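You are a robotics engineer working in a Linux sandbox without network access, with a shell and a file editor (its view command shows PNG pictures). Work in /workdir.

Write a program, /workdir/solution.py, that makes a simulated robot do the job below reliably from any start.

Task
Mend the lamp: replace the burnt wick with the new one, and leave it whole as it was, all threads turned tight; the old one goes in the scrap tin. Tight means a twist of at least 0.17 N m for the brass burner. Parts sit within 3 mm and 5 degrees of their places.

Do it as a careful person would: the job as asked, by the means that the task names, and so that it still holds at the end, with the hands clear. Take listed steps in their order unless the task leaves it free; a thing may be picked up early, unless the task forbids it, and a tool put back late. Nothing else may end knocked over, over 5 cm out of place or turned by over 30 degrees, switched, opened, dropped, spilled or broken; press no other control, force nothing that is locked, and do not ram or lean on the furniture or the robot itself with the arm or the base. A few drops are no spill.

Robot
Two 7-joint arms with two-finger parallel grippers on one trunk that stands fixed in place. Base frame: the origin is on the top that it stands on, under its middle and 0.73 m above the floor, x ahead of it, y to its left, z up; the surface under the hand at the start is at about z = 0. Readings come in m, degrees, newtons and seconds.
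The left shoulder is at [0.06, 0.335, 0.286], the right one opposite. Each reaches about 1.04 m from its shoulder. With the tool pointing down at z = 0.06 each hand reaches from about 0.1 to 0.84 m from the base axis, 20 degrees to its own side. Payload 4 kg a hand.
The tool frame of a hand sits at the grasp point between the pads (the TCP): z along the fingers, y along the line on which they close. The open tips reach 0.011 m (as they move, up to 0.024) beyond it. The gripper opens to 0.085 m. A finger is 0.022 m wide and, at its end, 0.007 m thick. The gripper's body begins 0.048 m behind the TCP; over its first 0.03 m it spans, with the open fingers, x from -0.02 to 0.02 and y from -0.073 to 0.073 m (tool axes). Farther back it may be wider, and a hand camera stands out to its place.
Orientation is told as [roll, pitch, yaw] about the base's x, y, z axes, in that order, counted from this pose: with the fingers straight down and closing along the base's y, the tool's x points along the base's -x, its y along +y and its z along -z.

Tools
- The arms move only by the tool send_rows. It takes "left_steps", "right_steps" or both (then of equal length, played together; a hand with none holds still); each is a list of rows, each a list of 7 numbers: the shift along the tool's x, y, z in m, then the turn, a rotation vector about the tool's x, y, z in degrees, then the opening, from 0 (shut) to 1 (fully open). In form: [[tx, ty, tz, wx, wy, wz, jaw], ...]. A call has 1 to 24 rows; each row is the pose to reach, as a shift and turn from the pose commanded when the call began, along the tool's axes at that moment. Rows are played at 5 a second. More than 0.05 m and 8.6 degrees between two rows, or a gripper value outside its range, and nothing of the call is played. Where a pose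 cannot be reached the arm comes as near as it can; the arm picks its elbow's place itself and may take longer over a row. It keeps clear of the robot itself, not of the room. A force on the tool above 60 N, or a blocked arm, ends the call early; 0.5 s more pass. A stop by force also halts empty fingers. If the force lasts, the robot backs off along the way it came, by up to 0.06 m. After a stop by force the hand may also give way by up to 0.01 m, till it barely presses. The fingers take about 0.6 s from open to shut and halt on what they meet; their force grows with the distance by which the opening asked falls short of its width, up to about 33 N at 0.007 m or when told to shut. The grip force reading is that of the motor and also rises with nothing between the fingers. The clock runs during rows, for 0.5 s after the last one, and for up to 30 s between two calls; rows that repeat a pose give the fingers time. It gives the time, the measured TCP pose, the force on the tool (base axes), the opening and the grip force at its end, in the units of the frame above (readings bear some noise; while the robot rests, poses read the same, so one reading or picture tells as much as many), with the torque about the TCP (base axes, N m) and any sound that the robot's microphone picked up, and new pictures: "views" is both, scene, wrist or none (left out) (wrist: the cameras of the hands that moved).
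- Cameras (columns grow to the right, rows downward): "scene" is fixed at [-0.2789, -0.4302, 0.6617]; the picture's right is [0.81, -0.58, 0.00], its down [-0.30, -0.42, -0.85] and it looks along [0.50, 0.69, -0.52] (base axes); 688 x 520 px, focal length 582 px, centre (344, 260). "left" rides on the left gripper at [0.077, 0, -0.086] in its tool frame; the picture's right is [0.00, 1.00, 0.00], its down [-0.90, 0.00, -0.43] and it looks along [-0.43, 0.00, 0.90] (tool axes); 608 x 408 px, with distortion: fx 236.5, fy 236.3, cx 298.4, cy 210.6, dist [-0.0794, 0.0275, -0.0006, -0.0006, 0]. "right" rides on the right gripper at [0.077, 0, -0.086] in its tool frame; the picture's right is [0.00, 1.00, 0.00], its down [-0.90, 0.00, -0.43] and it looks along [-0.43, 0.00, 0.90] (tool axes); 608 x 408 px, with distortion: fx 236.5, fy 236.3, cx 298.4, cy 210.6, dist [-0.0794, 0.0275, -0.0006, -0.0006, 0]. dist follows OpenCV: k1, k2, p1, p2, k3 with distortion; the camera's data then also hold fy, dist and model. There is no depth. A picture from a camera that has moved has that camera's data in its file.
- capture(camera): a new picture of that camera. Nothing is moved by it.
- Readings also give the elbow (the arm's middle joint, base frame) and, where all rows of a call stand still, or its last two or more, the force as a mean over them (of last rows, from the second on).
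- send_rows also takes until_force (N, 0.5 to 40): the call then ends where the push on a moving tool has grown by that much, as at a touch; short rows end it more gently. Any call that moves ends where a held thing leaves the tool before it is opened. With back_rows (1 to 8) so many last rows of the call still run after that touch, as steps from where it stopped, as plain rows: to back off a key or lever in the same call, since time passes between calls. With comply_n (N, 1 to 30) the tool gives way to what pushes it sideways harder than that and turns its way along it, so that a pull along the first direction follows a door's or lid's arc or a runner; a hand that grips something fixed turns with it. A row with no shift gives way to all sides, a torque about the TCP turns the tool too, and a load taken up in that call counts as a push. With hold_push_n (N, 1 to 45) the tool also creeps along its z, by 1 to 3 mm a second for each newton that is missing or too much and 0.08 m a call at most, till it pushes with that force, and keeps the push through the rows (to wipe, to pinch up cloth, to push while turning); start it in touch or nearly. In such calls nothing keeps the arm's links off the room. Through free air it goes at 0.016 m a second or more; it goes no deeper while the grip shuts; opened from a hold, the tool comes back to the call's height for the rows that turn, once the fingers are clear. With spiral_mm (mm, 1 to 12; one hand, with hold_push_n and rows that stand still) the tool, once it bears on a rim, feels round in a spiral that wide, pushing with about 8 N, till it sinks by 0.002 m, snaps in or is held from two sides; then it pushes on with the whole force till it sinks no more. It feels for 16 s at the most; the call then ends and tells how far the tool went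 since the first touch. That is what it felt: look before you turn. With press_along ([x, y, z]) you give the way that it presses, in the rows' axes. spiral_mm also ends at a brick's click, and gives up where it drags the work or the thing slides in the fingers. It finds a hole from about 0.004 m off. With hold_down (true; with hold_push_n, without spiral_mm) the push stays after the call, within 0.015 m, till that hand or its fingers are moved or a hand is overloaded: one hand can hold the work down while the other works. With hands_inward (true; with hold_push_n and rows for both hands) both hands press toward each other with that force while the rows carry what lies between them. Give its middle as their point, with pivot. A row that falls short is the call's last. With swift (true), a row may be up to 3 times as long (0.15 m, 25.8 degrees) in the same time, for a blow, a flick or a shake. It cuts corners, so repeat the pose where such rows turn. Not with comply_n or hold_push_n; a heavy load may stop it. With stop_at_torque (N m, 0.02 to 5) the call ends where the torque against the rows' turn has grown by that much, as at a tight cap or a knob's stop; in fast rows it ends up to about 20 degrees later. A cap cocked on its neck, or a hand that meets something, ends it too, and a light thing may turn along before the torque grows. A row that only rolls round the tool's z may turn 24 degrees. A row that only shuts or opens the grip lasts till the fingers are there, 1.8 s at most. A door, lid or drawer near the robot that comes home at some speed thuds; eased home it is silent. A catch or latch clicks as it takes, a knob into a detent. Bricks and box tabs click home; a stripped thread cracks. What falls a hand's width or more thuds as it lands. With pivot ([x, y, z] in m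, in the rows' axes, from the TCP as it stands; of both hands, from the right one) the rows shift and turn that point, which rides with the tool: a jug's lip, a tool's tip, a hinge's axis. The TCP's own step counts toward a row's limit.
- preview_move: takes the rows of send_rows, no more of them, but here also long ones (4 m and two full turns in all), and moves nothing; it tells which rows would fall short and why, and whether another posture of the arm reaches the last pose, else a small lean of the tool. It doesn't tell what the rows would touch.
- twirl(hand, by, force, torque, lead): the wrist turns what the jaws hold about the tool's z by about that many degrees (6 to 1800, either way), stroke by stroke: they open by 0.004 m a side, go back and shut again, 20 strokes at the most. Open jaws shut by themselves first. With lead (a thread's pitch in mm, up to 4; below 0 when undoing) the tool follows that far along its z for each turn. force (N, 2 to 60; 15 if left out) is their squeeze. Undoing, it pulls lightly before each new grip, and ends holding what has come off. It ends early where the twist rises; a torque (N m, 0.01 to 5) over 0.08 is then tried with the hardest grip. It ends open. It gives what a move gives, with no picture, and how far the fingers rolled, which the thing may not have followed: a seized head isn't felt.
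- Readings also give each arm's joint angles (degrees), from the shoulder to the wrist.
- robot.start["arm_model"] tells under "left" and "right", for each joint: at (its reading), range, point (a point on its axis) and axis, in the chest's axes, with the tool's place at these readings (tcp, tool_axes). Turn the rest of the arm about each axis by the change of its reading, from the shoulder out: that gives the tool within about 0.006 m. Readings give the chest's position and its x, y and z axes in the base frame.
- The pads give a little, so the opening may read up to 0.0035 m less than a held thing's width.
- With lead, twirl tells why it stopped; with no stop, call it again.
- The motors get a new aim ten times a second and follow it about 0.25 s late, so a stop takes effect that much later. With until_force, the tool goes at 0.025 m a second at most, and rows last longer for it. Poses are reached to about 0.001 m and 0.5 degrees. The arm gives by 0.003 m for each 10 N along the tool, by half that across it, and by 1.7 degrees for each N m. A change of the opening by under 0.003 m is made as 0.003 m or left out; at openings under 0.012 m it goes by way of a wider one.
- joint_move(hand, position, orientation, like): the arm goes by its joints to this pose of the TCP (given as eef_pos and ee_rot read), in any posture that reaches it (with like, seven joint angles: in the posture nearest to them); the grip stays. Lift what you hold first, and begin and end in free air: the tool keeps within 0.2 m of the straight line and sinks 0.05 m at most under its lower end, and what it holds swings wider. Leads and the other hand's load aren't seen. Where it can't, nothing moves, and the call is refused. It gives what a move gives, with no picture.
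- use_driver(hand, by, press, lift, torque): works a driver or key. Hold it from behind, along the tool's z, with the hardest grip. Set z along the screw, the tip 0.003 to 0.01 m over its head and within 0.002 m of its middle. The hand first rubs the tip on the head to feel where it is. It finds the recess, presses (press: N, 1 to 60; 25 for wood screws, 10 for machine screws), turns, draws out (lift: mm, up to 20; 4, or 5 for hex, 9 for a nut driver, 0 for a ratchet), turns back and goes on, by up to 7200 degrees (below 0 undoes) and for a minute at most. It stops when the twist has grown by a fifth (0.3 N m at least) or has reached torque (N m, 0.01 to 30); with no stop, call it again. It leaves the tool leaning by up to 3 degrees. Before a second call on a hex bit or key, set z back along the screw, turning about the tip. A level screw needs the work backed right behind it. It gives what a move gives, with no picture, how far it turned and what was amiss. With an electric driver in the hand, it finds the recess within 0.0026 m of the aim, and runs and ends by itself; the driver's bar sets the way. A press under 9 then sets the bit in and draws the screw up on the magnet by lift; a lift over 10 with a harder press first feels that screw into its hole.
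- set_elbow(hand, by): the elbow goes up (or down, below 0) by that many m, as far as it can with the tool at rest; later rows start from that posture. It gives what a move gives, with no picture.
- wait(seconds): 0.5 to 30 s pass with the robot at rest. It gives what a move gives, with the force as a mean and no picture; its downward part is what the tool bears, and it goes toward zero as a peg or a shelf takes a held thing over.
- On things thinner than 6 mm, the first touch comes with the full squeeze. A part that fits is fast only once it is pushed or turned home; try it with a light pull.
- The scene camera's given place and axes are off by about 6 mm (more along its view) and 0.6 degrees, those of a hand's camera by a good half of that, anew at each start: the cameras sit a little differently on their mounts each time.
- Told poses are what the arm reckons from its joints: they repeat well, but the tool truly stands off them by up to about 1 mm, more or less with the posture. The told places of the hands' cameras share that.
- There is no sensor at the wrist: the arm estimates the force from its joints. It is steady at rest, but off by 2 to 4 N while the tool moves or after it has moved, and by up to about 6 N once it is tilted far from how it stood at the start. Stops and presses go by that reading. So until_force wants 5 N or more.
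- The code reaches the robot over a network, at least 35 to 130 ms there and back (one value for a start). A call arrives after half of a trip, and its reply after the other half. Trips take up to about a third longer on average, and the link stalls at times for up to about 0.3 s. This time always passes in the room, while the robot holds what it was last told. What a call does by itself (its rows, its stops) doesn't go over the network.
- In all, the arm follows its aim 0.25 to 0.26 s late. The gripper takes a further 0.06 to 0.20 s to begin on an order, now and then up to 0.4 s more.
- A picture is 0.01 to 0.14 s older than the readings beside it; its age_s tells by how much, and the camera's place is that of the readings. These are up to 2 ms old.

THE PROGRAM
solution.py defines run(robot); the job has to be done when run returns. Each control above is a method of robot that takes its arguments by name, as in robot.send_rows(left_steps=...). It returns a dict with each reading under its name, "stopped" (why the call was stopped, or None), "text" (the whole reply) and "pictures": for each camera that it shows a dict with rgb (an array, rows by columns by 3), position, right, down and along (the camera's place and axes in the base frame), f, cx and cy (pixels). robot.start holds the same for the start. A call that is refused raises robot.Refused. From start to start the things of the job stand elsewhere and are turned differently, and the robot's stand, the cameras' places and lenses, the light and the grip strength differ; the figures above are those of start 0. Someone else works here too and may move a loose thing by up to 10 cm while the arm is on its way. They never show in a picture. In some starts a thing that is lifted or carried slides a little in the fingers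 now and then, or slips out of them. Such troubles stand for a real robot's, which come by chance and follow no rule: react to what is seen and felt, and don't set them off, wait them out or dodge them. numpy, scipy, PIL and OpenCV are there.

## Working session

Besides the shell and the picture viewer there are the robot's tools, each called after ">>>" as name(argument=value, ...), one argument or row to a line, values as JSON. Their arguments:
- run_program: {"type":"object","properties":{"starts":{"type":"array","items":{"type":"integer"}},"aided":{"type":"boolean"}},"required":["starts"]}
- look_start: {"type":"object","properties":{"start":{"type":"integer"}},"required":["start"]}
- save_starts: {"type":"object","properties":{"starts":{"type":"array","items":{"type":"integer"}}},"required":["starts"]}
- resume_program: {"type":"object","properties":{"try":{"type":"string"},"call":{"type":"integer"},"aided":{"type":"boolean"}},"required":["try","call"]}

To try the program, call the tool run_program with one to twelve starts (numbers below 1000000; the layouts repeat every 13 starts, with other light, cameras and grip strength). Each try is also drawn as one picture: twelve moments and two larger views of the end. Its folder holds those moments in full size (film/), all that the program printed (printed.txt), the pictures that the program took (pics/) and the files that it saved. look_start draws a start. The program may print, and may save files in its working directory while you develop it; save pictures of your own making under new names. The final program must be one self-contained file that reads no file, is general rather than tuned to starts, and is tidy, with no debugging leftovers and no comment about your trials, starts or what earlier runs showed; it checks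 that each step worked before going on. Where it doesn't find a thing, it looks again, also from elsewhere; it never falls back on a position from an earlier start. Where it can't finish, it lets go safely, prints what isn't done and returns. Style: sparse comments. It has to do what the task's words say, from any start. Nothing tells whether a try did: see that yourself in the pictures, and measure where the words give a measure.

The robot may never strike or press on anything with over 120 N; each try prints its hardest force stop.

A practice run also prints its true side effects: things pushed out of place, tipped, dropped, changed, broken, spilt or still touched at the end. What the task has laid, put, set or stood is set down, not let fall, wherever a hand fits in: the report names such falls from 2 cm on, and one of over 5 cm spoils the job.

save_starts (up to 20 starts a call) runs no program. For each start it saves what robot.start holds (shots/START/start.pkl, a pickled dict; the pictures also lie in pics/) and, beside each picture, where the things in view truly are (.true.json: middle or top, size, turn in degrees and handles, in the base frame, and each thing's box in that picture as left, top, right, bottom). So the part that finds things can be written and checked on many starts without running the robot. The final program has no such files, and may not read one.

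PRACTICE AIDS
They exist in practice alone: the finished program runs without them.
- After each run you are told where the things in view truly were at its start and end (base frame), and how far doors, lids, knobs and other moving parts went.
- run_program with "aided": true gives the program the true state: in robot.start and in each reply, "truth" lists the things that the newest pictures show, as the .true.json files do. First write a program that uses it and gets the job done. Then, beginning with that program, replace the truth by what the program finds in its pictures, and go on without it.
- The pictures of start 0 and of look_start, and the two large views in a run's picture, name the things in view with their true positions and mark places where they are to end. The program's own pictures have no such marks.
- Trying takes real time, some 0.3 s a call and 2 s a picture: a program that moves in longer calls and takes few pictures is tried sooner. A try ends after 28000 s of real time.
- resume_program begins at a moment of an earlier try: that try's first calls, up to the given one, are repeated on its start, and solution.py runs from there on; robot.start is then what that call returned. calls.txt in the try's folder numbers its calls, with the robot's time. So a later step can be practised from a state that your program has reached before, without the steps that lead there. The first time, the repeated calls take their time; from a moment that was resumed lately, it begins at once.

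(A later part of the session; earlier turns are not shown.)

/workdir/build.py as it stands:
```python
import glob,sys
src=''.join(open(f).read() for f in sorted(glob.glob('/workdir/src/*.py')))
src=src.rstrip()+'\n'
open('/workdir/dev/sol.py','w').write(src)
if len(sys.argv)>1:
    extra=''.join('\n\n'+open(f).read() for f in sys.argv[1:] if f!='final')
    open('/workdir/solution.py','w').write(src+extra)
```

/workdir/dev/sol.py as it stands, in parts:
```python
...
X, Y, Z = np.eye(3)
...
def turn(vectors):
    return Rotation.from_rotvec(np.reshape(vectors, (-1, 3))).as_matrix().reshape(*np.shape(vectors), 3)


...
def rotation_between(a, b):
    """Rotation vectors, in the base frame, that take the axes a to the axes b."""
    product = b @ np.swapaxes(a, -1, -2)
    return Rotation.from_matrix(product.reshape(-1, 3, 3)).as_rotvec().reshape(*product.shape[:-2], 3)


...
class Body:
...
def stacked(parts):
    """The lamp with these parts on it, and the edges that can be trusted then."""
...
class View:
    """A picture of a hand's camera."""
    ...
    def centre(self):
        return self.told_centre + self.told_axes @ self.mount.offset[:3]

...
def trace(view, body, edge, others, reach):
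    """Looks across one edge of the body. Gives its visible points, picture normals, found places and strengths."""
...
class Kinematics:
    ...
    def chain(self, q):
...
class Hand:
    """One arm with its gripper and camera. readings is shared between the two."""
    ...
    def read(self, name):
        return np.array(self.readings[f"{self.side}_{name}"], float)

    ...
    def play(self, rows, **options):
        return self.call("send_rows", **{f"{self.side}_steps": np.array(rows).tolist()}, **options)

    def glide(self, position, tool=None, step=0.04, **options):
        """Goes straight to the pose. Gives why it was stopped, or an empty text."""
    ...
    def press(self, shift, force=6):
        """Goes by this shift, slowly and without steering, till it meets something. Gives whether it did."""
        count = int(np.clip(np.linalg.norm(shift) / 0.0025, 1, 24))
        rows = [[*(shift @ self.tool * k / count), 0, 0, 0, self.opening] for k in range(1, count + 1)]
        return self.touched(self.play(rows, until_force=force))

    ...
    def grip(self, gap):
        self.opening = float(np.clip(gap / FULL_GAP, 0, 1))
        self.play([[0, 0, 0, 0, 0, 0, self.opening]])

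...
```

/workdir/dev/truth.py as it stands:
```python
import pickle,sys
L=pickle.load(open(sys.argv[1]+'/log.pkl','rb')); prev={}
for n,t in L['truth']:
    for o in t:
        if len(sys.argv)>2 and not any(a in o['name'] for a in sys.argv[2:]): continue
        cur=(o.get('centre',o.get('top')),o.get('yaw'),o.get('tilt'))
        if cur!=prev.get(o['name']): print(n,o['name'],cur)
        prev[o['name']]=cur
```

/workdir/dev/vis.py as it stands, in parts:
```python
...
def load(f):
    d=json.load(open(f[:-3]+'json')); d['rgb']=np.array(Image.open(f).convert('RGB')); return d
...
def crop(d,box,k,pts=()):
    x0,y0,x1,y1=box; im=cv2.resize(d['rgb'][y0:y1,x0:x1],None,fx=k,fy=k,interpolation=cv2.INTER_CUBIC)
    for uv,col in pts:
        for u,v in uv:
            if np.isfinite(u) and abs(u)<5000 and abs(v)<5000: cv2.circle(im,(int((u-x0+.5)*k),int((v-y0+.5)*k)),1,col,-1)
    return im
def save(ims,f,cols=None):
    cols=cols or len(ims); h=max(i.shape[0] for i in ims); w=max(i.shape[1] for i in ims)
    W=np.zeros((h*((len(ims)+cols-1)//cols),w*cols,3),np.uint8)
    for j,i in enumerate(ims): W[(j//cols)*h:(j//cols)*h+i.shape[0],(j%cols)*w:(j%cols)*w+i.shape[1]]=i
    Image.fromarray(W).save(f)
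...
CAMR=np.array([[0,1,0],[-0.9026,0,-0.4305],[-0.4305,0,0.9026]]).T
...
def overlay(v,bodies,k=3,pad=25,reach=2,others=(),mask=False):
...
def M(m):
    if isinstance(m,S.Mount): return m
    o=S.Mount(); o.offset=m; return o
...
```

```bash
cd /workdir
python3 - <<'EOF'
import pickle
st=pickle.load(open('/workdir/shots/2/start.pkl','rb')); print(st['arm_model']['right']['range'])
L=pickle.load(open('/workdir/runs/016_start2/log.pkl','rb'))
for n,name,k,r in L['replies']:
    if n in (89,): print(r['right_joint angles'])
EOF
cat > solution.py <<'EOF'
import numpy as np
def run(robot):
    S='right'
    def show(tag,r):
        print(tag, f"t{r['clock']:.0f}", r[S+'_eef_pos'], r[S+'_ee_rot'], 'F',r[S+'_wrist_force'],'M',r[S+'_moment'], r[S+'_finger_gap'], 'j7',r[S+'_joint angles'][6], (r['stopped'] or '')[:120])
    def truth():
        t=robot.capture(camera=S)['truth']
        print('    ',[(o['name'][:8],o['centre'],o['yaw']) for o in t if 'base' in o['name'] or 'burner' in o['name']])
    def roll(a,n=1,**k): return robot.send_rows(right_steps=[[0,0,0,0,0,a*(i+1)/n,0] for i in range(n)],**k)
    show('start',robot.start)
    show('push',robot.send_rows(right_steps=[[0,0,0,0,0,0,0]]*6,hold_push_n=12))
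    for i in range(8):
        show('undo',roll(-4,2,hold_push_n=12))
        if i%2: truth()
    show('undo',roll(-40,5,hold_push_n=12)); truth()
    show('do',roll(30,5,hold_push_n=12)); truth()
    for i in range(16):
        r=roll(4,2,hold_push_n=12); show('do',r)
        if i%2: truth()
        if r[S+'_moment'][2]>0.65: break
    truth()
EOF
```

```text
[[-175.0, 175.0], [-126.0, 126.0], [-175.0, 175.0], [2.0, 145.0], [-175.0, 175.0], [-117.0, 117.0], [-175.0, 175.0]]
[80.6, 32.8, -1.2, 95.0, 0.9, 52.2, -7.2]
```

>>> resume_program(
  try="016_start2",
  call=89,
  aided=true,
)

```text
start 2: the program ran to its end; ended at 176 s after 42 calls; force stops 0; side effects: paraffin burner is still touched; picture: runs/017_start2/film.png
truly, at the start (base frame, m): oil lamp base middle [0.13, 0.139, 0.081], turned -127.0 degrees; new wick middle [0.169, -0.094, 0.023], turned -83.0 degrees; glass chimney middle [0.13, 0.139, 0.203], turned -127.0 degrees; brass burner middle [0.13, 0.139, 0.135], turned -127.0 degrees; burnt wick middle [0.13, 0.139, 0.143], turned -127.0 degrees; paraffin scrap top [0.135, -0.2, 0.004], turned -96.0 degrees; lamp leaflet middle [0.449, 0.289, 0.133], turned -105.0 degrees
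truly, at the end (base frame, m): oil lamp base middle [0.13, 0.139, 0.081], turned -128.0 degrees; new wick middle [0.169, -0.094, 0.023], turned -83.0 degrees; glass chimney middle [0.255, -0.001, 0.075], turned -127.0 degrees; brass burner middle [0.13, 0.139, 0.135], turned -128.0 degrees; burnt wick middle [0.13, 0.139, 0.143], turned -128.0 degrees; paraffin scrap top [0.135, -0.2, 0.004], turned -96.0 degrees; lamp leaflet middle [0.449, 0.289, 0.133], turned -105.0 degrees; scrap tin middle [0.135, -0.2, 0.013], turned -96.0 degrees
4, 0.0] 0.0503 j7 23.5 
do t161 [0.1288, 0.1404, 0.1366] [0.1, 0.2, -70.9] F [-0.5, -1.0, 12.2] M [-0.22, 0.1, -0.03] 0.0503 j7 20.2 
     [('oil lamp', [0.13, 0.139, 0.081], -127.0), ('brass bu', [0.13, 0.139, 0.135], -93.0)]
do t162 [0.129, 0.1404, 0.1365] [-0.1, 0.3, -74.6] F [0.0, -1.2, 12.1] M [-0.22, 0.3, -0.02] 0.0503 j7 17.3 
do t163 [0.129, 0.1407, 0.1365] [-0.1, 0.1, -79.0] F [-0.9, -2.0, 12.3] M [0.09, 0.15, 0.05] 0.0503 j7 13.5 
     [('oil lamp', [0.13, 0.139, 0.081], -127.0), ('brass bu', [0.13, 0.139, 0.135], -101.0)]
do t164 [0.1291, 0.1408, 0.1362] [0.1, 0.1, -82.9] F [-0.6, -1.7, 11.4] M [0.07, 0.07, -0.04] 0.05 j7 10.1 
do t165 [0.1294, 0.141, 0.1346] [-0.1, 0.3, -87.2] F [1.0, 1.2, 8.4] M [0.04, 0.19, -0.07] 0.0496 j7 6.7 
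     [('oil lamp', [0.13, 0.139, 0.081], -127.0), ('brass bu', [0.13, 0.139, 0.135], -104.0)]
do t166 [0.1295, 0.1411, 0.1343] [0.0, 0.1, -90.7] F [-0.5, 0.3, 10.7] M [-0.02, 0.04, 0.1] 0.0491 j7 3.6 
do t167 [0.1296, 0.1411, 0.1339] [0.0, 0.3, -94.6] F [-0.5, 0.9, 10.7] M [-0.13, -0.11, 0.15] 0.0488 j7 0.3 
     [('oil lamp', [0.13, 0.139, 0.081], -127.0), ('brass bu', [0.13, 0.139, 0.135], -110.0)]
do t168 [0.1298, 0.1414, 0.1335] [0.0, 0.3, -98.6] F [1.0, 0.6, 11.1] M [0.04, 0.03, 0.25] 0.0491 j7 -3.1 
do t169 [0.13, 0.1413, 0.1333] [-0.1, 0.3, -102.5] F [0.8, 0.4, 10.8] M [-0.02, 0.18, 0.31] 0.0491 j7 -6.3 
     [('oil lamp', [0.13, 0.139, 0.081], -127.0), ('brass bu', [0.13, 0.139, 0.135], -117.0)]
do t170 [0.1302, 0.1414, 0.1331] [0.1, 0.2, -106.5] F [2.2, -0.9, 10.7] M [-0.19, -0.08, 0.3] 0.0491 j7 -9.8 
do t172 [0.1304, 0.1411, 0.1329] [0.0, 0.4, -110.4] F [1.6, -0.3, 13.3] M [-0.18, -0.14, 0.18] 0.0491 j7 -13.0 
     [('oil lamp', [0.13, 0.139, 0.081], -127.0), ('brass bu', [0.13, 0.139, 0.135], -125.0)]
do t173 [0.1305, 0.1409, 0.1324] [-0.2, 0.4, -114.1] F [1.8, -0.6, 12.0] M [-0.21, 0.05, 0.36] 0.0491 j7 -15.9 
do t174 [0.1307, 0.1409, 0.1311] [-0.2, 0.3, -118.1] F [2.8, 1.0, 10.5] M [-0.3, 0.2, 0.46] 0.05 j7 -19.3 
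     [('oil lamp', [0.13, 0.139, 0.081], -127.0), ('brass bu', [0.13, 0.139, 0.135], -127.0)]
do t175 [0.1308, 0.1408, 0.13] [0.0, 0.1, -122.2] F [0.6, 0.8, 11.3] M [-0.33, 0.01, 0.5] 0.0503 j7 -22.9 
do t176 [0.1309, 0.1406, 0.1286] [-0.2, 0.0, -126.7] F [3.2, 0.7, 8.7] M [-0.14, 0.42, 0.41] 0.0503 j7 -26.4 
     [('oil lamp', [0.13, 0.139, 0.081], -128.0), ('brass bu', [0.13, 0.139, 0.135], -128.0)]
     [('oil lamp', [0.13, 0.139, 0.081], -128.0), ('brass bu', [0.13, 0.139, 0.135], -128.0)]
```

```bash
cd /workdir && head -24 runs/017_start2/printed.txt | cut -c1-170; cat runs/016_start2/trace.txt | grep -n "pick burner" -A32 | grep "fit\|\[8[4-9]\]" | cut -c1-200
```

```text
start t146 [0.1302, 0.1405, 0.1375] [0.1, 0.0, -105.0] F [2.6, 2.8, 2.0] M [-0.15, 0.32, 0.13] 0.0503 j7 -7.2 
push t147 [0.1301, 0.1405, 0.1374] [0.1, 0.1, -105.0] F [2.2, -0.6, 11.3] M [-0.2, 0.34, 0.12] 0.0503 j7 -7.2 
undo t148 [0.13, 0.1405, 0.1374] [0.0, 0.2, -101.8] F [2.0, -1.3, 13.2] M [-0.23, 0.44, -0.26] 0.0503 j7 -4.5 
undo t149 [0.1299, 0.1405, 0.1374] [-0.1, 0.3, -97.8] F [0.5, -1.8, 11.7] M [-0.14, 0.2, -0.19] 0.0503 j7 -1.1 
     [('oil lamp', [0.13, 0.139, 0.081], -127.0), ('brass bu', [0.13, 0.139, 0.135], -120.0)]
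undo t150 [0.1297, 0.1406, 0.1373] [0.0, 0.2, -93.5] F [0.6, -1.3, 11.5] M [-0.13, 0.15, -0.17] 0.0503 j7 2.4 
undo t151 [0.1295, 0.1405, 0.1373] [-0.2, 0.3, -89.7] F [0.6, -1.3, 11.8] M [-0.18, 0.05, -0.12] 0.0503 j7 5.7 
     [('oil lamp', [0.13, 0.139, 0.081], -127.0), ('brass bu', [0.13, 0.139, 0.135], -112.0)]
undo t152 [0.1294, 0.1405, 0.1373] [-0.1, 0.3, -85.3] F [-1.8, -2.0, 12.8] M [0.05, -0.02, -0.17] 0.0503 j7 9.2 
undo t153 [0.1292, 0.1405, 0.1373] [0.0, 0.4, -81.1] F [-0.4, -2.2, 11.8] M [0.0, 0.16, -0.14] 0.0503 j7 12.7 
     [('oil lamp', [0.13, 0.139, 0.081], -127.0), ('brass bu', [0.13, 0.139, 0.135], -104.0)]
undo t154 [0.129, 0.1405, 0.1372] [0.0, 0.3, -76.9] F [-0.9, -2.1, 11.9] M [-0.01, 0.23, -0.05] 0.0503 j7 16.0 
undo t155 [0.1289, 0.1405, 0.137] [0.0, 0.3, -73.1] F [0.2, -1.6, 12.0] M [-0.14, 0.29, -0.06] 0.0503 j7 19.1 
     [('oil lamp', [0.13, 0.139, 0.081], -127.0), ('brass bu', [0.13, 0.139, 0.135], -96.0)]
undo t157 [0.1277, 0.1398, 0.137] [0.0, 0.2, -33.0] F [-1.8, -1.4, 12.7] M [-0.25, 0.2, -0.09] 0.0503 j7 52.2 
     [('oil lamp', [0.13, 0.139, 0.081], -127.0), ('brass bu', [0.13, 0.139, 0.135], -55.0)]
do t159 [0.1285, 0.1402, 0.1367] [0.0, -0.1, -62.7] F [-1.2, -0.6, 10.4] M [-0.15, 0.15, -0.03] 0.0503 j7 27.1 
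     [('oil lamp', [0.13, 0.139, 0.081], -127.0), ('brass bu', [0.13, 0.139, 0.135], -85.0)]
do t160 [0.1287, 0.1403, 0.1367] [0.0, 0.2, -67.1] F [-0.2, -0.2, 10.8] M [-0.19, 0.24, 0.0] 0.0503 j7 23.5 
do t161 [0.1288, 0.1404, 0.1366] [0.1, 0.2, -70.9] F [-0.5, -1.0, 12.2] M [-0.22, 0.1, -0.03] 0.0503 j7 20.2 
     [('oil lamp', [0.13, 0.139, 0.081], -127.0), ('brass bu', [0.13, 0.139, 0.135], -93.0)]
do t162 [0.129, 0.1404, 0.1365] [-0.1, 0.3, -74.6] F [0.0, -1.2, 12.1] M [-0.22, 0.3, -0.02] 0.0503 j7 17.3 
do t163 [0.129, 0.1407, 0.1365] [-0.1, 0.1, -79.0] F [-0.9, -2.0, 12.3] M [0.09, 0.15, 0.05] 0.0503 j7 13.5 
     [('oil lamp', [0.13, 0.139, 0.081], -127.0), ('brass bu', [0.13, 0.139, 0.135], -101.0)]
99-    fit ['072_right'] lamp@[0.1297, 0.1393, -0.0001] ax[0.001, 0.002, 1.0] moved [0.7, -0.3, -0.1] sup 0.83 
108-    fit ['072_right', '075_right', '079_right'] lamp@[0.1294, 0.1395, -0.0002] ax[0.002, -0.0, 1.0] moved [-0.3, -0.0, -0.2] sup 0.81 mount [0.7, -1.5, 1.0, 1.8, -1.7, -1.0]
110-    fit ['081_right'] lamp@[0.1296, 0.1399, -0.0] ax[0.001, 0.001, 1.0] moved [-0.1, 0.4, -0.1] sup 0.81 
113-  [84] 141s send_ r n1 {'until_force': 7} [0.1297, 0.1406, 0.1397] [0.1, 0.1, -104.9] F [0.5, 1.7, 1.0] M [-0.22, 0.26, 0.08] gap 0.0816  
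114-  [85] 142s send_ r n1 {'until_force': 7} [0.1299, 0.1391, 0.1385] [-0.2, -0.3, -105.4] F [0.8, 1.1, 0.9] M [-0.13, 0.35, 0.09] gap 0.0813  
115-  [86] 143s send_ r n1 {'until_force': 7} [0.1297, 0.1405, 0.1384] [0.1, 0.1, -104.9] F [1.0, 1.1, 1.6] M [-0.05, 0.29, 0.16] gap 0.0813  
116-  [87] 144s send_ r n1 {'until_force': 7} [0.1295, 0.1404, 0.1372] [0.1, 0.1, -104.9] F [0.9, 1.1, 2.3] M [-0.14, 0.31, 0.13] gap 0.0813  
117-  [88] capture right
118-    fit ['088_right'] lamp@[0.1295, 0.1396, -0.0002] ax[0.001, 0.002, 1.0] moved [-0.1, -0.2, -0.2] sup 0.66 
119-  [89] 146s send_ r n1  [0.13, 0.1402, 0.1373] [0.1, 0.0, -105.0] F [2.6, 2.8, 2.0] M [-0.15, 0.32, 0.13] gap 0.0503  
138-    fit ['100_right'] lamp@[0.134, 0.1375, 0.0] ax[-0.0, 0.001, 1.0] moved [4.3, -2.4, 0.0] sup 0.79 
141-    fit ['102_right'] lamp@[0.1339, 0.1378, 0.0] ax[0.0, 0.0, 1.0] moved [-0.1, 0.2, 0.0] sup 0.80 
148-    fit ['108_right'] lamp@[0.1341, 0.1377, 0.0] ax[-0.0, 0.001, 1.0] moved [0.2, 0.0, 0.0] sup 0.72 
158-    fit ['115_right'] burner@[0.133, 0.1367, 0.1875] ax[0.006, -0.0, 1.0] moved [0.2, 0.4, 0.0] sup 0.66 
159-    fit ['115_right'] burner@[0.1333, 0.1355, 0.1881] ax[0.003, 0.009, 1.0] moved [0.4, -0.6, 0.6] sup 0.69 
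```

View /workdir/runs/016_start2/pics/088_right.png

```text
The path /workdir/runs/016_start2/pics/088_right.png does not exist. Please provide a valid path.
```

```bash
cd /workdir && ls runs/016_start2/pics | grep png | tr '\n' ' '; grep -c . runs/016_start2/calls.txt; sed -n 84,92p runs/016_start2/calls.txt; ls runs/017_start2/pics | grep png | tr '\n' ' '
```

```text
000_left.png 000_right.png 000_scene.png 010_left.png 014_left.png 018_left.png 023_right.png 027_right.png 031_right.png 036_right.png 038_right.png 042_right.png 046_right.png 049_right.png 057_right.png 063_right.png 069_right.png 081_right.png 086_right.png 089_right.png 092_right.png 097_right.png 099_right.png 107_right.png 120_right.png 122_right.png 124_right.png 131_right.png 139_right.png 144_right.png 155_right.png 162_left.png 164_left.png 167_left.png 171_left.png 173_left.png 180_left.png 186_left.png 191_left.png 171
84 141.3 s send_rows
85 142.0 s send_rows
86 142.8 s send_rows
87 143.7 s send_rows
88 143.7 s capture
89 145.5 s send_rows
90 214.0 s twirl
91 263.4 s twirl
92 311.7 s twirl
114_right.png 117_right.png 120_right.png 123_right.png 125_right.png 128_right.png 131_right.png 134_right.png 137_right.png 141_right.png 144_right.png 147_right.png 150_right.png 154_right.png 155_right.png 
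```

```bash
cd /workdir && cat >> dev/vis.py <<'EOF'
import os
class Run:
    "a traced try: .view(tag), .fits, .truth(n)"
    def __init__(s,name):
        s.dir=name if '/' in name else '/workdir/runs/'+name; s.L=pickle.load(open(s.dir+'/log.pkl','rb')); s.fits=s.L['fits']
        files=sorted((f for f in os.listdir(s.dir+'/pics') if f.endswith('png') and not f.startswith('000')),key=lambda f:int(f.split('_')[0]))
        tags=[f"{n:03d}_{k['camera']}" for n,name,k,r in s.L['replies'] if name=='capture']
        s.file={t:s.dir+'/pics/'+f for t,f in zip(tags,files)}; s.file.update({f'000_{c}':f'{s.dir}/pics/000_{c}.png' for c in ('left','right')})
        s.meta={v['tag']:v for v in s.L['views']}
    def tag(s,n): return n if isinstance(n,str) else [t for t in s.meta if int(t.split('_')[0])==n][0]
    def view(s,tag,mount=None):
        tag=s.tag(tag); m=s.meta[tag]; d=load(s.file[tag]); v=S.View(d,m['tcp'],m['tool'],m['gap'],M(m['offset'].copy() if mount is None else mount)); v.d=d; v.tag=tag; return v
    def final_mount(s,side): return [f['offset'] for f in s.fits if f['tags'][0].endswith(side)][-1].copy()
    def truth(s,n):
        out={}
        for k,t in s.L['truth']:
            if k<=n: out.update({o['name']:o for o in t})
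        return out
SH={x.name:x for x in (S.LAMP,S.TIN,S.NEW_WICK,S.OLD_WICK,S.BURNER,S.CHIMNEY)}
def fitbody(f,which='end'):
    sh=S.stacked([SH[n] for n in f['fitted']]) if f['name']=='lamp' else SH[f['name']]
    return S.Body(sh,*f[which])
EOF
python3 build.py && cat > dev/t10.py <<'EOF'
from vis import *
a=Run('016_start2'); b=Run('016_start12'); c=Run('016_start9')
ims=[]
v=a.view(88); ims.append(crop(v.d,(150,100,450,380),2))
v=a.view(81); ims.append(crop(v.d,(220,130,380,280),4))
f=[f for f in b.fits if f['tags']==['119_left']][-1]; v=b.view(119); ims.append(overlay(v,[fitbody(f)],k=4))
v=c.view(141); ims.append(v.d['rgb'])
save(ims,'/workdir/tmp/a.png',2)
EOF
python3 dev/t10.py
```

```text
(no output)
```

View /workdir/tmp/a.png

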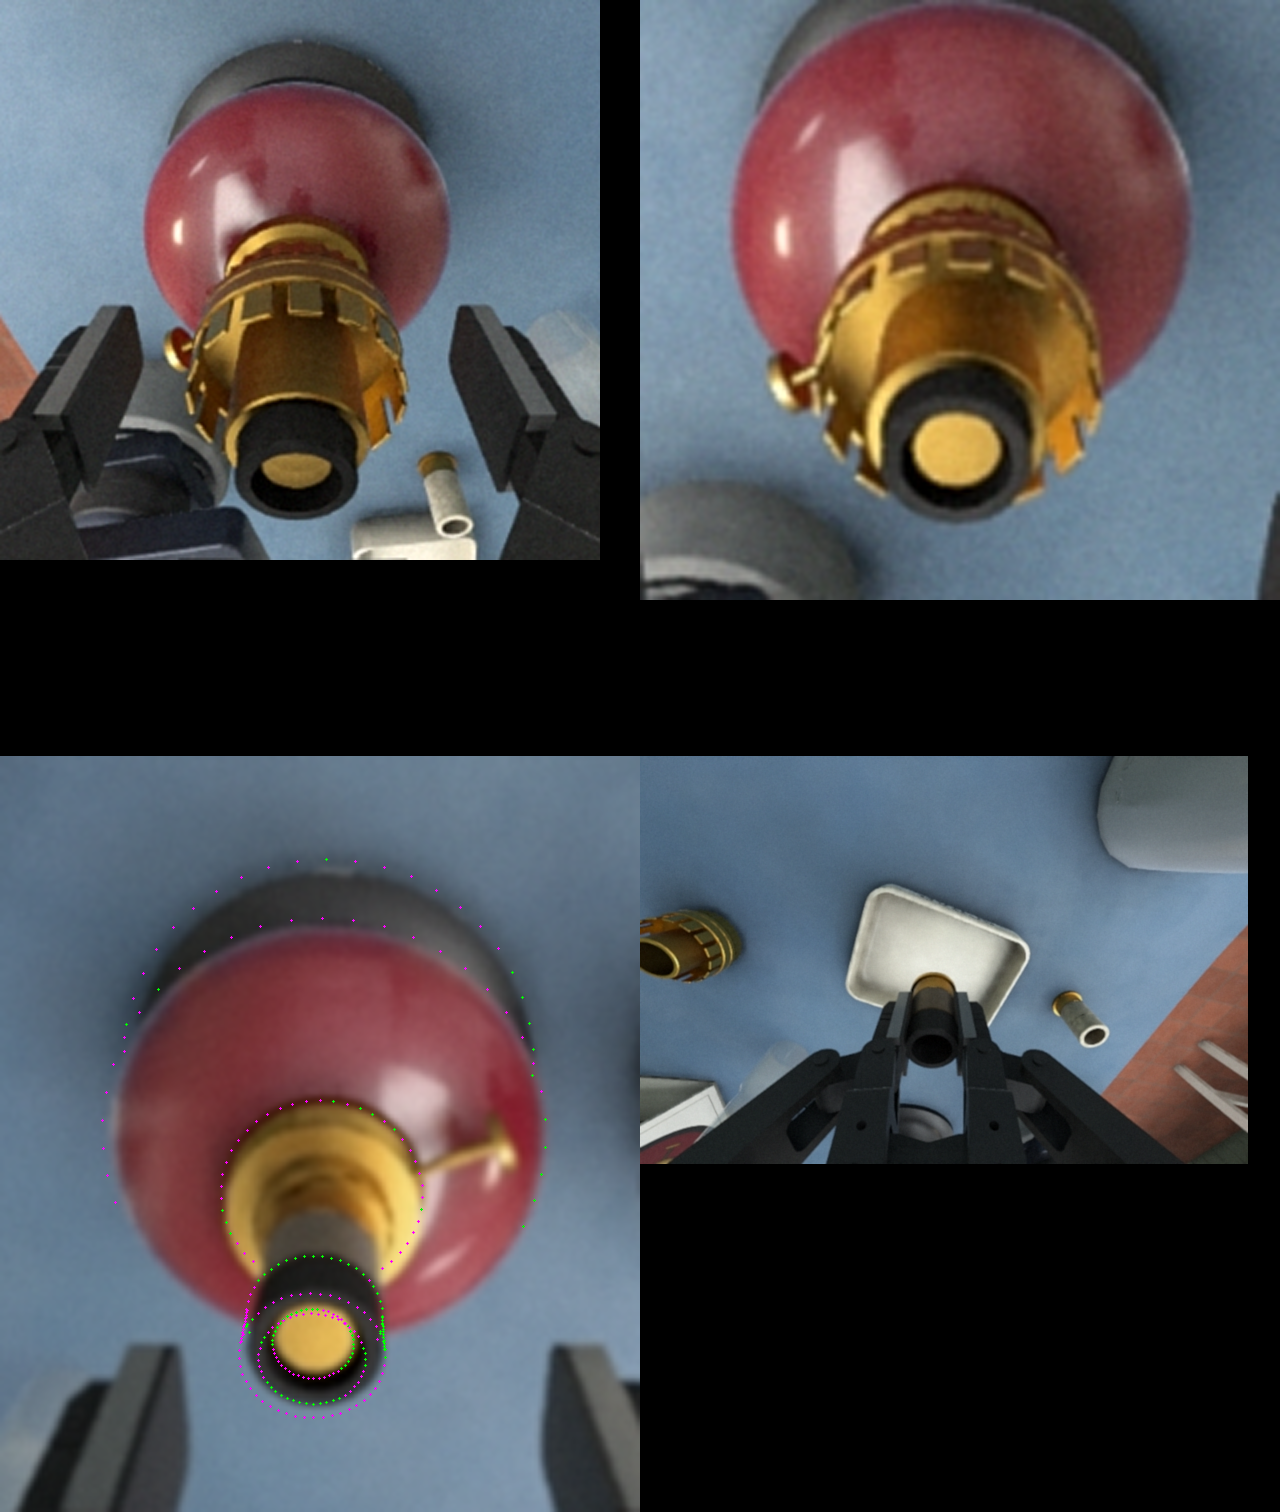

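```bash
cd /workdir
cat > dev/x.py <<'EOF'
def dev_run(robot):
    import pickle
    rd=dict(robot.start); rd['arm_model']=pickle.load(open('/workdir/shots/2/start.pkl','rb'))['arm_model'] if 0 else ARM
    h=Hand(robot,'right',rd); h.opening=0
    def show(tag,st=''):
        t=robot.capture(camera='right')['truth']
        print(tag, f"t{rd['clock']:.0f}", (h.position*1000).round(1), h.read('ee_rot')[2], 'F',h.read('wrist_force'),'Mz',h.read('moment')[2], h.gap, h.read('grasp_force'),'j7',h.read('joint angles')[6], st[:40],
              [(o['centre'],o['yaw']) for o in t if 'base' in o['name'] or 'burner' in o['name']])
    def roll(a,dz=0,per=12,**k):
        n=int(np.ceil(abs(a)/per)); return h.play([[0,0,dz*min(1,(i+1)/1),0,0,a*(i+1)/n,h.opening] for i in range(n)],**k)
    c=np.array([0.1296,0.1399,0.138]); T=h.tool
    show('start')
    for k in range(7):
        show('undo',roll(-130,0.001))
        if k==6: break
        h.grip(0.062); c[2]=min(c[2]+130/360*.0015,.141); roll(130,per=20); h.glide(c,T); h.grip(0)
    show('lift',str(h.press(0.012*Z,8)))
    show('down',str(h.press(-0.02*Z,6)))
    for k in range(8):
        st=roll(130,0.001,per=8,stop_at_torque=0.3); show('do',st)
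        if st: print(rd['text'][-300:]); show('more',roll(12,0,per=3)); break
        h.grip(0.062); c[2]=max(c[2]-130/360*.0015,.138); roll(-130,per=20); h.glide(c,T); h.grip(0)
    h.grip(0.062); show('open')
EOF
python3 - <<'EOF'
import pickle
a=pickle.load(open('/workdir/shots/2/start.pkl','rb'))['arm_model']
open('/workdir/dev/arm.py','w').write('ARM='+repr(a)+'\n')
EOF
python3 build.py dev/arm.py dev/x.py dev/trace.py
```

```text
(no output)
```

>>> resume_program(
  try="016_start2",
  call=89,
  aided=true,
)

```text
start 2: the program ran to its end; ended at 270 s after 79 calls; force stops 0; side effects: none; picture: runs/018_start2/film.png
truly, at the start (base frame, m): oil lamp base middle [0.13, 0.139, 0.081], turned -127.0 degrees; new wick middle [0.169, -0.094, 0.023], turned -83.0 degrees; glass chimney middle [0.13, 0.139, 0.203], turned -127.0 degrees; brass burner middle [0.13, 0.139, 0.135], turned -127.0 degrees; burnt wick middle [0.13, 0.139, 0.143], turned -127.0 degrees; paraffin scrap top [0.135, -0.2, 0.004], turned -96.0 degrees; lamp leaflet middle [0.449, 0.289, 0.133], turned -105.0 degrees
truly, at the end (base frame, m): oil lamp base middle [0.13, 0.14, 0.081], turned -126.0 degrees; new wick middle [0.169, -0.094, 0.023], turned -83.0 degrees; glass chimney middle [0.255, -0.001, 0.075], turned -127.0 degrees; brass burner middle [0.13, 0.14, 0.136], turned 54.0 degrees; burnt wick middle [0.13, 0.141, 0.143], turned -144.0 degrees; paraffin scrap top [0.135, -0.2, 0.004], turned -96.0 degrees; lamp leaflet middle [0.449, 0.289, 0.133], turned -105.0 degrees; scrap tin middle [0.135, -0.2, 0.013], turned -96.0 degrees
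4  [([0.13, 0.139, 0.081], -127.0), ([0.13, 0.139, 0.137], -96.0)]
undo t176 [128.  137.7 139. ] 25.4 F [-4.  -2.7  3.3] Mz 0.09 0.05 22.9 j7 137.2  [([0.13, 0.139, 0.081], -127.0), ([0.13, 0.139, 0.137], 35.0)]
undo t185 [127.9 137.6 140.6] 25.4 F [-2.2 -3.4  4.8] Mz 0.06 0.05 22.7 j7 137.0  [([0.13, 0.139, 0.081], -127.0), ([0.13, 0.139, 0.138], 165.0)]
undo t194 [128.6 138.2 141.2] 25.4 F [-2.6 -2.8  2.3] Mz 0.26 0.0508 23.0 j7 136.6  [([0.13, 0.139, 0.081], -127.0), ([0.13, 0.139, 0.138], -64.0)]
undo t204 [128.2 138.5 141.8] 25.5 F [-2.6 -3.   4. ] Mz 0.1 0.0496 23.3 j7 137.4  [([0.13, 0.139, 0.081], -127.0), ([0.13, 0.139, 0.138], 68.0)]
lift t205 [129.  138.9 151.5] 25.1 F [-1.5 -1.5 -1.4] Mz 0.05 0.0496 22.7 j7 136.6 False [([0.13, 0.139, 0.081], -127.0), ([0.131, 0.14, 0.148], 68.0)]
down t207 [129.  138.9 147.6] 25.0 F [-0.9  0.   0. ] Mz 0.07 0.0496 22.4 j7 136.5 True [([0.13, 0.139, 0.081], -127.0), ([0.131, 0.14, 0.144], 68.0)]
do t211 [129.3 139.4 146.6] -104.5 F [ 0.2  0.3 -0.5] Mz -0.11 0.0496 22.1 j7 27.4  [([0.13, 0.139, 0.081], -127.0), ([0.129, 0.138, 0.143], -62.0)]
do t226 [130.2 139.4 139.6] 125.1 F [ 3.2 -1.7  0.9] Mz -0.01 0.0491 22.2 j7 -121.4  [([0.13, 0.141, 0.081], -126.0), ([0.13, 0.141, 0.137], 171.0)]
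do t236 [128.6 141.3 138.8] 124.8 F [-0.3  5.7  0.3] Mz 0.09 0.0503 23.1 j7 -161.6  [([0.13, 0.141, 0.081], -126.0), ([0.13, 0.141, 0.137], 41.0)]
do t247 [129.1 140.7 138.5] 124.8 F [-1.2  3.1  4.5] Mz 0.09 0.0508 23.2 j7 -171.9  [([0.13, 0.141, 0.081], -126.0), ([0.13, 0.141, 0.136], -89.0)]
do t258 [129.1 141.1 138.1] 124.3 F [-1.4  4.4  3.3] Mz -0.02 0.0491 23.2 j7 -168.9  [([0.13, 0.14, 0.081], -126.0), ([0.13, 0.14, 0.136], 140.0)]
do t268 [129.8 140.2 138.2] -179.1 F [-0.8  0.2  0.9] Mz 0.12 0.0503 22.9 j7 -126.0 stopped in row 11 (right hand): the torq [([0.13, 0.14, 0.081], -126.0), ([0.13, 0.14, 0.136], 66.0)]
-0.1001, 0.5291]
right joints allow a turn about the tool's z of: [120.0, -310.0]
chest position: [-0.0001, -0.0001, 0.2857]
chest axes: [[1.0, 0.0, 0.0], [0.0, 1.0, 0.0], [0.0, 0.0, 1.0]]
stopped in row 11 (right hand): the torque grew by the amount asked; the commanded pose is now the measured one
more t269 [129.8 140.2 138. ] 168.9 F [-0.3  2.3  0.4] Mz 0.12 0.0503 22.4 j7 -136.9  [([0.13, 0.14, 0.081], -126.0), ([0.13, 0.14, 0.136], 54.0)]
open t270 [129.8 140.2 138. ] 169.0 F [-0.3  1.9  0. ] Mz 0.11 0.0621 0.1 j7 -136.8  [([0.13, 0.14, 0.081], -126.0), ([0.13, 0.14, 0.136], 54.0)]
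clock 270 calls 79 cpu 1
```

```bash
cd /workdir && cat runs/018_start2/printed.txt | cut -c1-220 | head -9
```

```text
start t146 [130.2 140.5 137.5] -105.0 F [2.6 2.8 2. ] Mz 0.13 0.0503 22.8 j7 -7.2  [([0.13, 0.139, 0.081], -127.0), ([0.13, 0.139, 0.135], -127.0)]
undo t148 [127.6 137.8 138. ] 25.4 F [-2.2 -4.2  5.4] Mz -0.1 0.0503 23.0 j7 101.3  [([0.13, 0.139, 0.081], -127.0), ([0.13, 0.139, 0.136], 3.0)]
undo t157 [129.1 138.3 139.4] 25.2 F [-1.  -3.   2.5] Mz -0.1 0.0496 22.8 j7 136.1  [([0.13, 0.139, 0.081], -127.0), ([0.13, 0.139, 0.136], 133.0)]
undo t166 [129.  138.2 139.3] 25.7 F [-1.3 -3.4  4.7] Mz 0.12 0.0508 22.9 j7 137.4  [([0.13, 0.139, 0.081], -127.0), ([0.13, 0.139, 0.137], -96.0)]
undo t176 [128.  137.7 139. ] 25.4 F [-4.  -2.7  3.3] Mz 0.09 0.05 22.9 j7 137.2  [([0.13, 0.139, 0.081], -127.0), ([0.13, 0.139, 0.137], 35.0)]
undo t185 [127.9 137.6 140.6] 25.4 F [-2.2 -3.4  4.8] Mz 0.06 0.05 22.7 j7 137.0  [([0.13, 0.139, 0.081], -127.0), ([0.13, 0.139, 0.138], 165.0)]
undo t194 [128.6 138.2 141.2] 25.4 F [-2.6 -2.8  2.3] Mz 0.26 0.0508 23.0 j7 136.6  [([0.13, 0.139, 0.081], -127.0), ([0.13, 0.139, 0.138], -64.0)]
undo t204 [128.2 138.5 141.8] 25.5 F [-2.6 -3.   4. ] Mz 0.1 0.0496 23.3 j7 137.4  [([0.13, 0.139, 0.081], -127.0), ([0.13, 0.139, 0.138], 68.0)]
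lift t205 [129.  138.9 151.5] 25.1 F [-1.5 -1.5 -1.4] Mz 0.05 0.0496 22.7 j7 136.6 False [([0.13, 0.139, 0.081], -127.0), ([0.131, 0.14, 0.148], 68.0)]
```

```bash
cd /workdir
cat > dev/t11.py <<'EOF'
from vis import *
import sys
np.set_printoptions(precision=2,suppress=True,linewidth=200)
rows=[]
for name in ('016_start5','016_start12','016_start9','016_start2'):
    R=Run(name); st=pickle.load(open(f"/workdir/shots/{name.split('start')[1]}/start.pkl",'rb'))
    arms={s:S.Kinematics(st['arm_model'][s],np.array(st['chest position']),np.array(st['chest axes'])) for s in S.SIDES}
    cmd={}; lastq={}
    for n,nm,k,r in R.L['replies']:
        if nm in('capture','preview_move'): continue
        side=k.get('hand') or ('left' if 'left_steps' in k else 'right')
        p=np.array(r[side+'_eef_pos']); T=Rot.from_euler('xyz',r[side+'_ee_rot'],degrees=True).as_matrix()@S.DOWN; q=np.radians(r[side+'_joint angles'])
        if nm=='joint_move': cmd[side]=(np.array(k['position']),Rot.from_euler('xyz',k['orientation'],degrees=True).as_matrix()@S.DOWN); lastq[side]=q; continue
        if nm!='send_rows' or r['stopped'] or side not in cmd: cmd.pop(side,None); continue
        row=np.array(k[side+'_steps'][-1]); p0,T0=cmd[side]
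        p1=p0+T0@row[:3]; T1=T0@S.turn(np.radians(row[3:6])); cmd[side]=(p1,T1)
        pts,ax,tcp,_=arms[side].chain(q[None]); J=np.concatenate([np.cross(ax[0],tcp[0]-pts[0]),ax[0]],1).T
        d=np.concatenate([p1-p0,S.rotation_between(T0,T1)]); e=np.concatenate([p-p1,S.rotation_between(T1,T)])
        rows.append((name,n,side,J,d,e,q,q-lastq[side],r[side+'_wrist_force'])); lastq[side]=q
pickle.dump(rows,open('/workdir/tmp/moves.pkl','wb'))
for x in rows:
    if x[0]=='016_start9' and 94<x[1]<106 or x[0]=='016_start9' and 79<x[1]<86: print(x[1],'cmd',x[4][:3]*1e3,np.degrees(x[4][3:]),'err',x[5][:3]*1e3,np.degrees(x[5][3:]),'dq cmd',np.degrees(np.linalg.pinv(x[3])@x[4]),'dq',np.degrees(x[7]).round(1))
E=np.array([x[5] for x in rows]); print(len(rows),E.std(0)*1e3)
EOF
python3 dev/t11.py
```

```text
80 cmd [ 0.33 -0.65  0.42] [0.02 0.19 0.2 ] err [-0.27  0.44 -0.37] [-0.06 -0.16 -0.1 ] dq cmd [-0.27 -0.08 -0.09  0.03 -0.19  0.07  0.49] dq [-0.1 -0.1  0.   0.1  0.   0.   0.1]
81 cmd [ -0.23   0.27 -56.08] [-0.01  0.09  0.2 ] err [-0.04  0.07  0.22] [-0.05 -0.26 -0.3 ] dq cmd [ 0.19  5.33  0.22  4.18  0.43 -9.47 -0.18] dq [-0.1  4.7 -0.2  4.8  0.6 -9.5 -0.6]
82 cmd [-0.1   0.34 -4.58] [-0.01  0.09  0.2 ] err [ 0.25 -0.17 -0.4 ] [-0.13 -0.33 -0.  ] dq cmd [-0.09  0.49 -0.07  0.25 -0.01 -0.71  0.23] dq [-0.1  0.5 -0.1  0.3  0.2 -0.8  0.4]
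83 cmd [-0.28  0.24 -1.38] [ 0.08  0.07 -0.3 ] err [-0.06  0.09 -0.02] [-0.02 -0.03 -0.2 ] dq cmd [ 0.01  0.11  0.04  0.14 -0.12 -0.32 -0.2 ] dq [-0.4  0.1 -0.1  0.1 -0.5 -0.3  0.1]
84 cmd [ 0.33 -0.26 -0.38] [-0.11 -0.29  0.2 ] err [-0.29  0.24  0.36] [0.09 0.26 0.1 ] dq cmd [ 0.27  0.04  0.13  0.02  0.35 -0.01 -0.19] dq [-0.1  0.  -0.2  0.   0.   0.   0.4]
85 cmd [ 0.23 -0.16 -0.38] [-0.11 -0.29 -0.3 ] err [ 0.59 -0.19 -0.45] [-0.04  0.   -0.  ] dq cmd [ 0.38  0.04  0.26  0.01  0.26 -0.   -0.63] dq [ 2.   0.1  2.2  0.1 -0.4 -0.1 -0.1]
801 [0.3  0.32 0.34 2.4  2.42 2.51]
```

```bash
cd /workdir && cat > dev/t12.py <<'EOF'
import pickle,numpy as np
np.set_printoptions(precision=2,suppress=True,linewidth=200)
rows=pickle.load(open('/workdir/tmp/moves.pkl','rb'))
pairs=[(a,b) for a,b in zip(rows,rows[1:]) if a[0]==b[0] and a[2]==b[2] and b[1]-a[1]<=2 and np.linalg.norm(b[4][:3])>1e-5]
def rep(tag,sel):
    P=[(a,b) for a,b in pairs if sel(a,b)]
    e0=np.array([a[5][:2] for a,b in P]).ravel()*1e3; e1=np.array([b[5][:2] for a,b in P]).ravel()*1e3; d=np.array([b[4][:2] for a,b in P]).ravel()*1e3
    A=np.c_[e0,np.clip(d,-2,2)]; c=np.linalg.lstsq(A,e1,rcond=None)[0]
    print(tag,len(P),'std e',e1.std().round(2),'coef e0,d',c,'resid',(e1-A@c).std().round(2))
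L=lambda x:np.linalg.norm(x[4][:3])*1e3
rep('tiny',lambda a,b:L(b)<1.5); rep('small desc',lambda a,b:1.5<L(b)<7 and b[4][2]<0); rep('small desc after desc',lambda a,b:1.5<L(b)<7 and b[4][2]<0 and a[4][2]<-.003)
rep('long desc',lambda a,b:b[4][2]<-.02 and np.linalg.norm(b[4][:2])<.003)
# hysteresis model with the measured joint motion
X=[];Y=[]
state={}
for r in rows:
    s=state.get((r[0],r[2]),np.zeros(7)); dq=np.degrees(r[7]); s=np.where(np.abs(dq)>.15,np.sign(dq),s); state[r[0],r[2]]=s
    if np.all(np.abs(dq)>.3): X.append(r[3][:3]*s); Y.append(r[5][:3])
X=np.concatenate(X);Y=np.concatenate(Y); h=np.linalg.lstsq(X,Y,rcond=None)[0]; print(len(Y),'h deg',np.degrees(h),Y.std()*1e3,(Y-X@h).std()*1e3)
# size of the error by number
E=np.array([np.linalg.norm(r[5][:2]) for r in rows])*1e3; print(np.percentile(E,[25,50,75,90,99]))
for r in rows[200:215]: print(r[1],r[4][:3]*1e3,r[5][:3]*1e3,np.degrees(np.linalg.pinv(r[3])@r[5]),np.degrees(r[7]).round(1))
EOF
python3 dev/t12.py
```

```text
tiny 123 std e 0.34 coef e0,d [0.15 0.06] resid 0.33
small desc 81 std e 0.3 coef e0,d [0.16 0.01] resid 0.3
small desc after desc 74 std e 0.3 coef e0,d [ 0.22 -0.04] resid 0.29
long desc 85 std e 0.3 coef e0,d [ 0.06 -0.04] resid 0.3
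357 h deg [ 0.    0.03 -0.01  0.02 -0.02  0.02 52.98] 0.35235397846130534 0.3232726569470229
[0.22 0.36 0.51 0.65 0.91]
417 [-0.  0.  0.] [0.05 0.03 0.03] [-0.05 -0.05 -0.02  0.1  -0.02 -0.16  0.04] [ 0.1  0.1  0.   0.   0.1  0.1 -0.1]
418 [  0.12   0.16 -47.91] [ 0.23 -0.13 -0.06] [-0.05 -0.01 -0.03  0.06 -0.02 -0.16  0.03] [ 0.2  6.3  0.3  2.1  0.1 -8.5 -0.1]
419 [-0.11  0.1  -3.91] [-0.46 -0.33 -0.25] [-0.05  0.02 -0.09  0.07 -0.07 -0.11  0.04] [ 0.1  0.5  0.1  0.3  0.  -0.8 -0.1]
420 [ 0.7   0.2  -1.81] [0.24 0.16 0.26] [-0.29 -0.   -0.18 -0.08 -0.1   0.14  0.23] [-0.2  0.2 -0.1 -0.1  0.  -0.2  0.2]
421 [-0.7  -0.5  -0.51] [ 0.44 -0.14 -0.22] [-0.27  0.09 -0.18 -0.13 -0.1   0.1   0.21] [ 0.2  0.2  0.1  0.   0.  -0.1 -0.1]
422 [-0.2   0.3   0.49] [-0.66 -0.14  0.39] [-0.17 -0.06 -0.17  0.01 -0.11  0.1   0.12] [ 0.  -0.2  0.   0.2  0.   0.  -0.1]
429 [0. 0. 0.] [ 0.3 -0.2  0.1] [-0.05  0.14  0.22 -0.12 -0.18  0.09  0.16] [0. 0. 0. 0. 0. 0. 0.]
432 [0. 0. 0.] [ 0.1  0.  -0.4] [-0.01  0.06 -0.1   0.02  0.08 -0.02 -0.18] [0.1 0.  0.  0.  0.  0.  0. ]
435 [0. 0. 0.] [-0.3  0.3  0. ] [-0.1  -0.03  0.1   0.03 -0.21  0.04  0.49] [ 0.  -0.1  0.   0.   0.   0.   0. ]
439 [0. 0. 0.] [-0.1 -0.1 -0.2] [-0.03  0.02  0.07  0.02 -0.08  0.01 -0.01] [-0.1  0.   0.   0.   0.   0.   0. ]
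442 [0. 0. 0.] [0.  0.2 0.1] [-0.03 -0.04  0.05  0.01 -0.08 -0.04 -0.03] [0.1 0.  0.  0.  0.  0.  0. ]
445 [0. 0. 0.] [0.1 0.  0.2] [ 0.04  0.03 -0.03 -0.07  0.09  0.06  0.04] [ 0.  -0.1  0.   0.1  0.   0.   0.1]
451 [0. 0. 0.] [ 0.1   0.43 -0.7 ] [-0.11  0.08  0.05  0.03 -0.11  0.02  0.16] [-0.1  0.  -0.1  0.1  0.  -0.2  0. ]
453 [   0.71   -0.4  -273.42] [ 0.19  0.22 -0.28] [-0.15  0.15 -0.07 -0.23 -0.08  0.32  0.16] [  0.3  19.9  -0.1  30.1   1.8 -49.9  -1.7]
455 [-0.7   0.4  -0.41] [-0.11  0.32  0.33] [ 0.    0.06  0.01 -0.24  0.01  0.45  0.01] [ 0.1 -0.2  0.   0.3  0.  -0.1 -0.1]
```

```bash
cd /workdir && cat > dev/t13.py <<'EOF'
from vis import *
np.set_printoptions(precision=2,suppress=True,linewidth=200)
R=Run('016_start5'); out=[]
cmd={}; C={}
for n,nm,k,r in R.L['replies']:
    if nm=='capture': C[n]=cmd.get(k['camera'])
    if nm in('capture','preview_move'): continue
    side=k.get('hand') or ('left' if 'left_steps' in k else 'right')
    if nm=='joint_move': cmd[side]=(np.array(k['position']),Rot.from_euler('xyz',k['orientation'],degrees=True).as_matrix()@S.DOWN); continue
    if nm!='send_rows' or r['stopped'] or side not in cmd: cmd.pop(side,None); continue
    row=np.array(k[side+'_steps'][-1]); p0,T0=cmd[side]; cmd[side]=(p0+T0@row[:3],T0@S.turn(np.radians(row[3:6])))
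for t,m in R.meta.items():
    n=int(t.split('_')[0])
    if not t.endswith('left') or C.get(n) is None: continue
    d=json.load(open(R.file[t][:-3]+'json')); A=np.array([d['right'],d['down'],d['along']]).T; T=A@CAMR.T; p=np.array(d['position'])-T@[0.077,0,-0.086]
    out.append(np.r_[(p-m['tcp'])@T*1e3,np.degrees(S.rotation_between(m['tool'],T))@T,(p-C[n][0])@T*1e3,np.degrees(S.rotation_between(C[n][1],T))@T,(m['tcp']-C[n][0])@T*1e3])
out=np.array(out); print(len(out)); print('cam-told  ',out[:,:6].mean(0),out[:,:6].std(0)); print('cam-cmd   ',out[:,6:12].mean(0),out[:,6:12].std(0)); print('told-cmd',out[:,12:].std(0)); print(d)
EOF
python3 dev/t13.py
```

```text
132
cam-told   [-0.72 -0.53 -0.01  0.03 -0.06 -0.04] [0.45 0.81 0.22 0.08 0.06 0.03]
cam-cmd    [-0.72 -0.57  0.03  0.03 -0.08 -0.04] [0.54 0.84 0.36 0.14 0.14 0.13]
told-cmd [0.3  0.3  0.36]
{'position': [0.4365, 0.1074, 0.182], 'right': [0.0157, -0.9999, 0.0003], 'down': [-0.9018, -0.0141, 0.4319], 'along': [-0.4318, -0.007, -0.9019], 'f': 236.5, 'cx': 298.4, 'cy': 210.6, 'fy': 236.3, 'dist': [-0.0794, 0.0275, -0.0006, -0.0006, 0], 'model': 'radial', 'age_s': 0.048}
```

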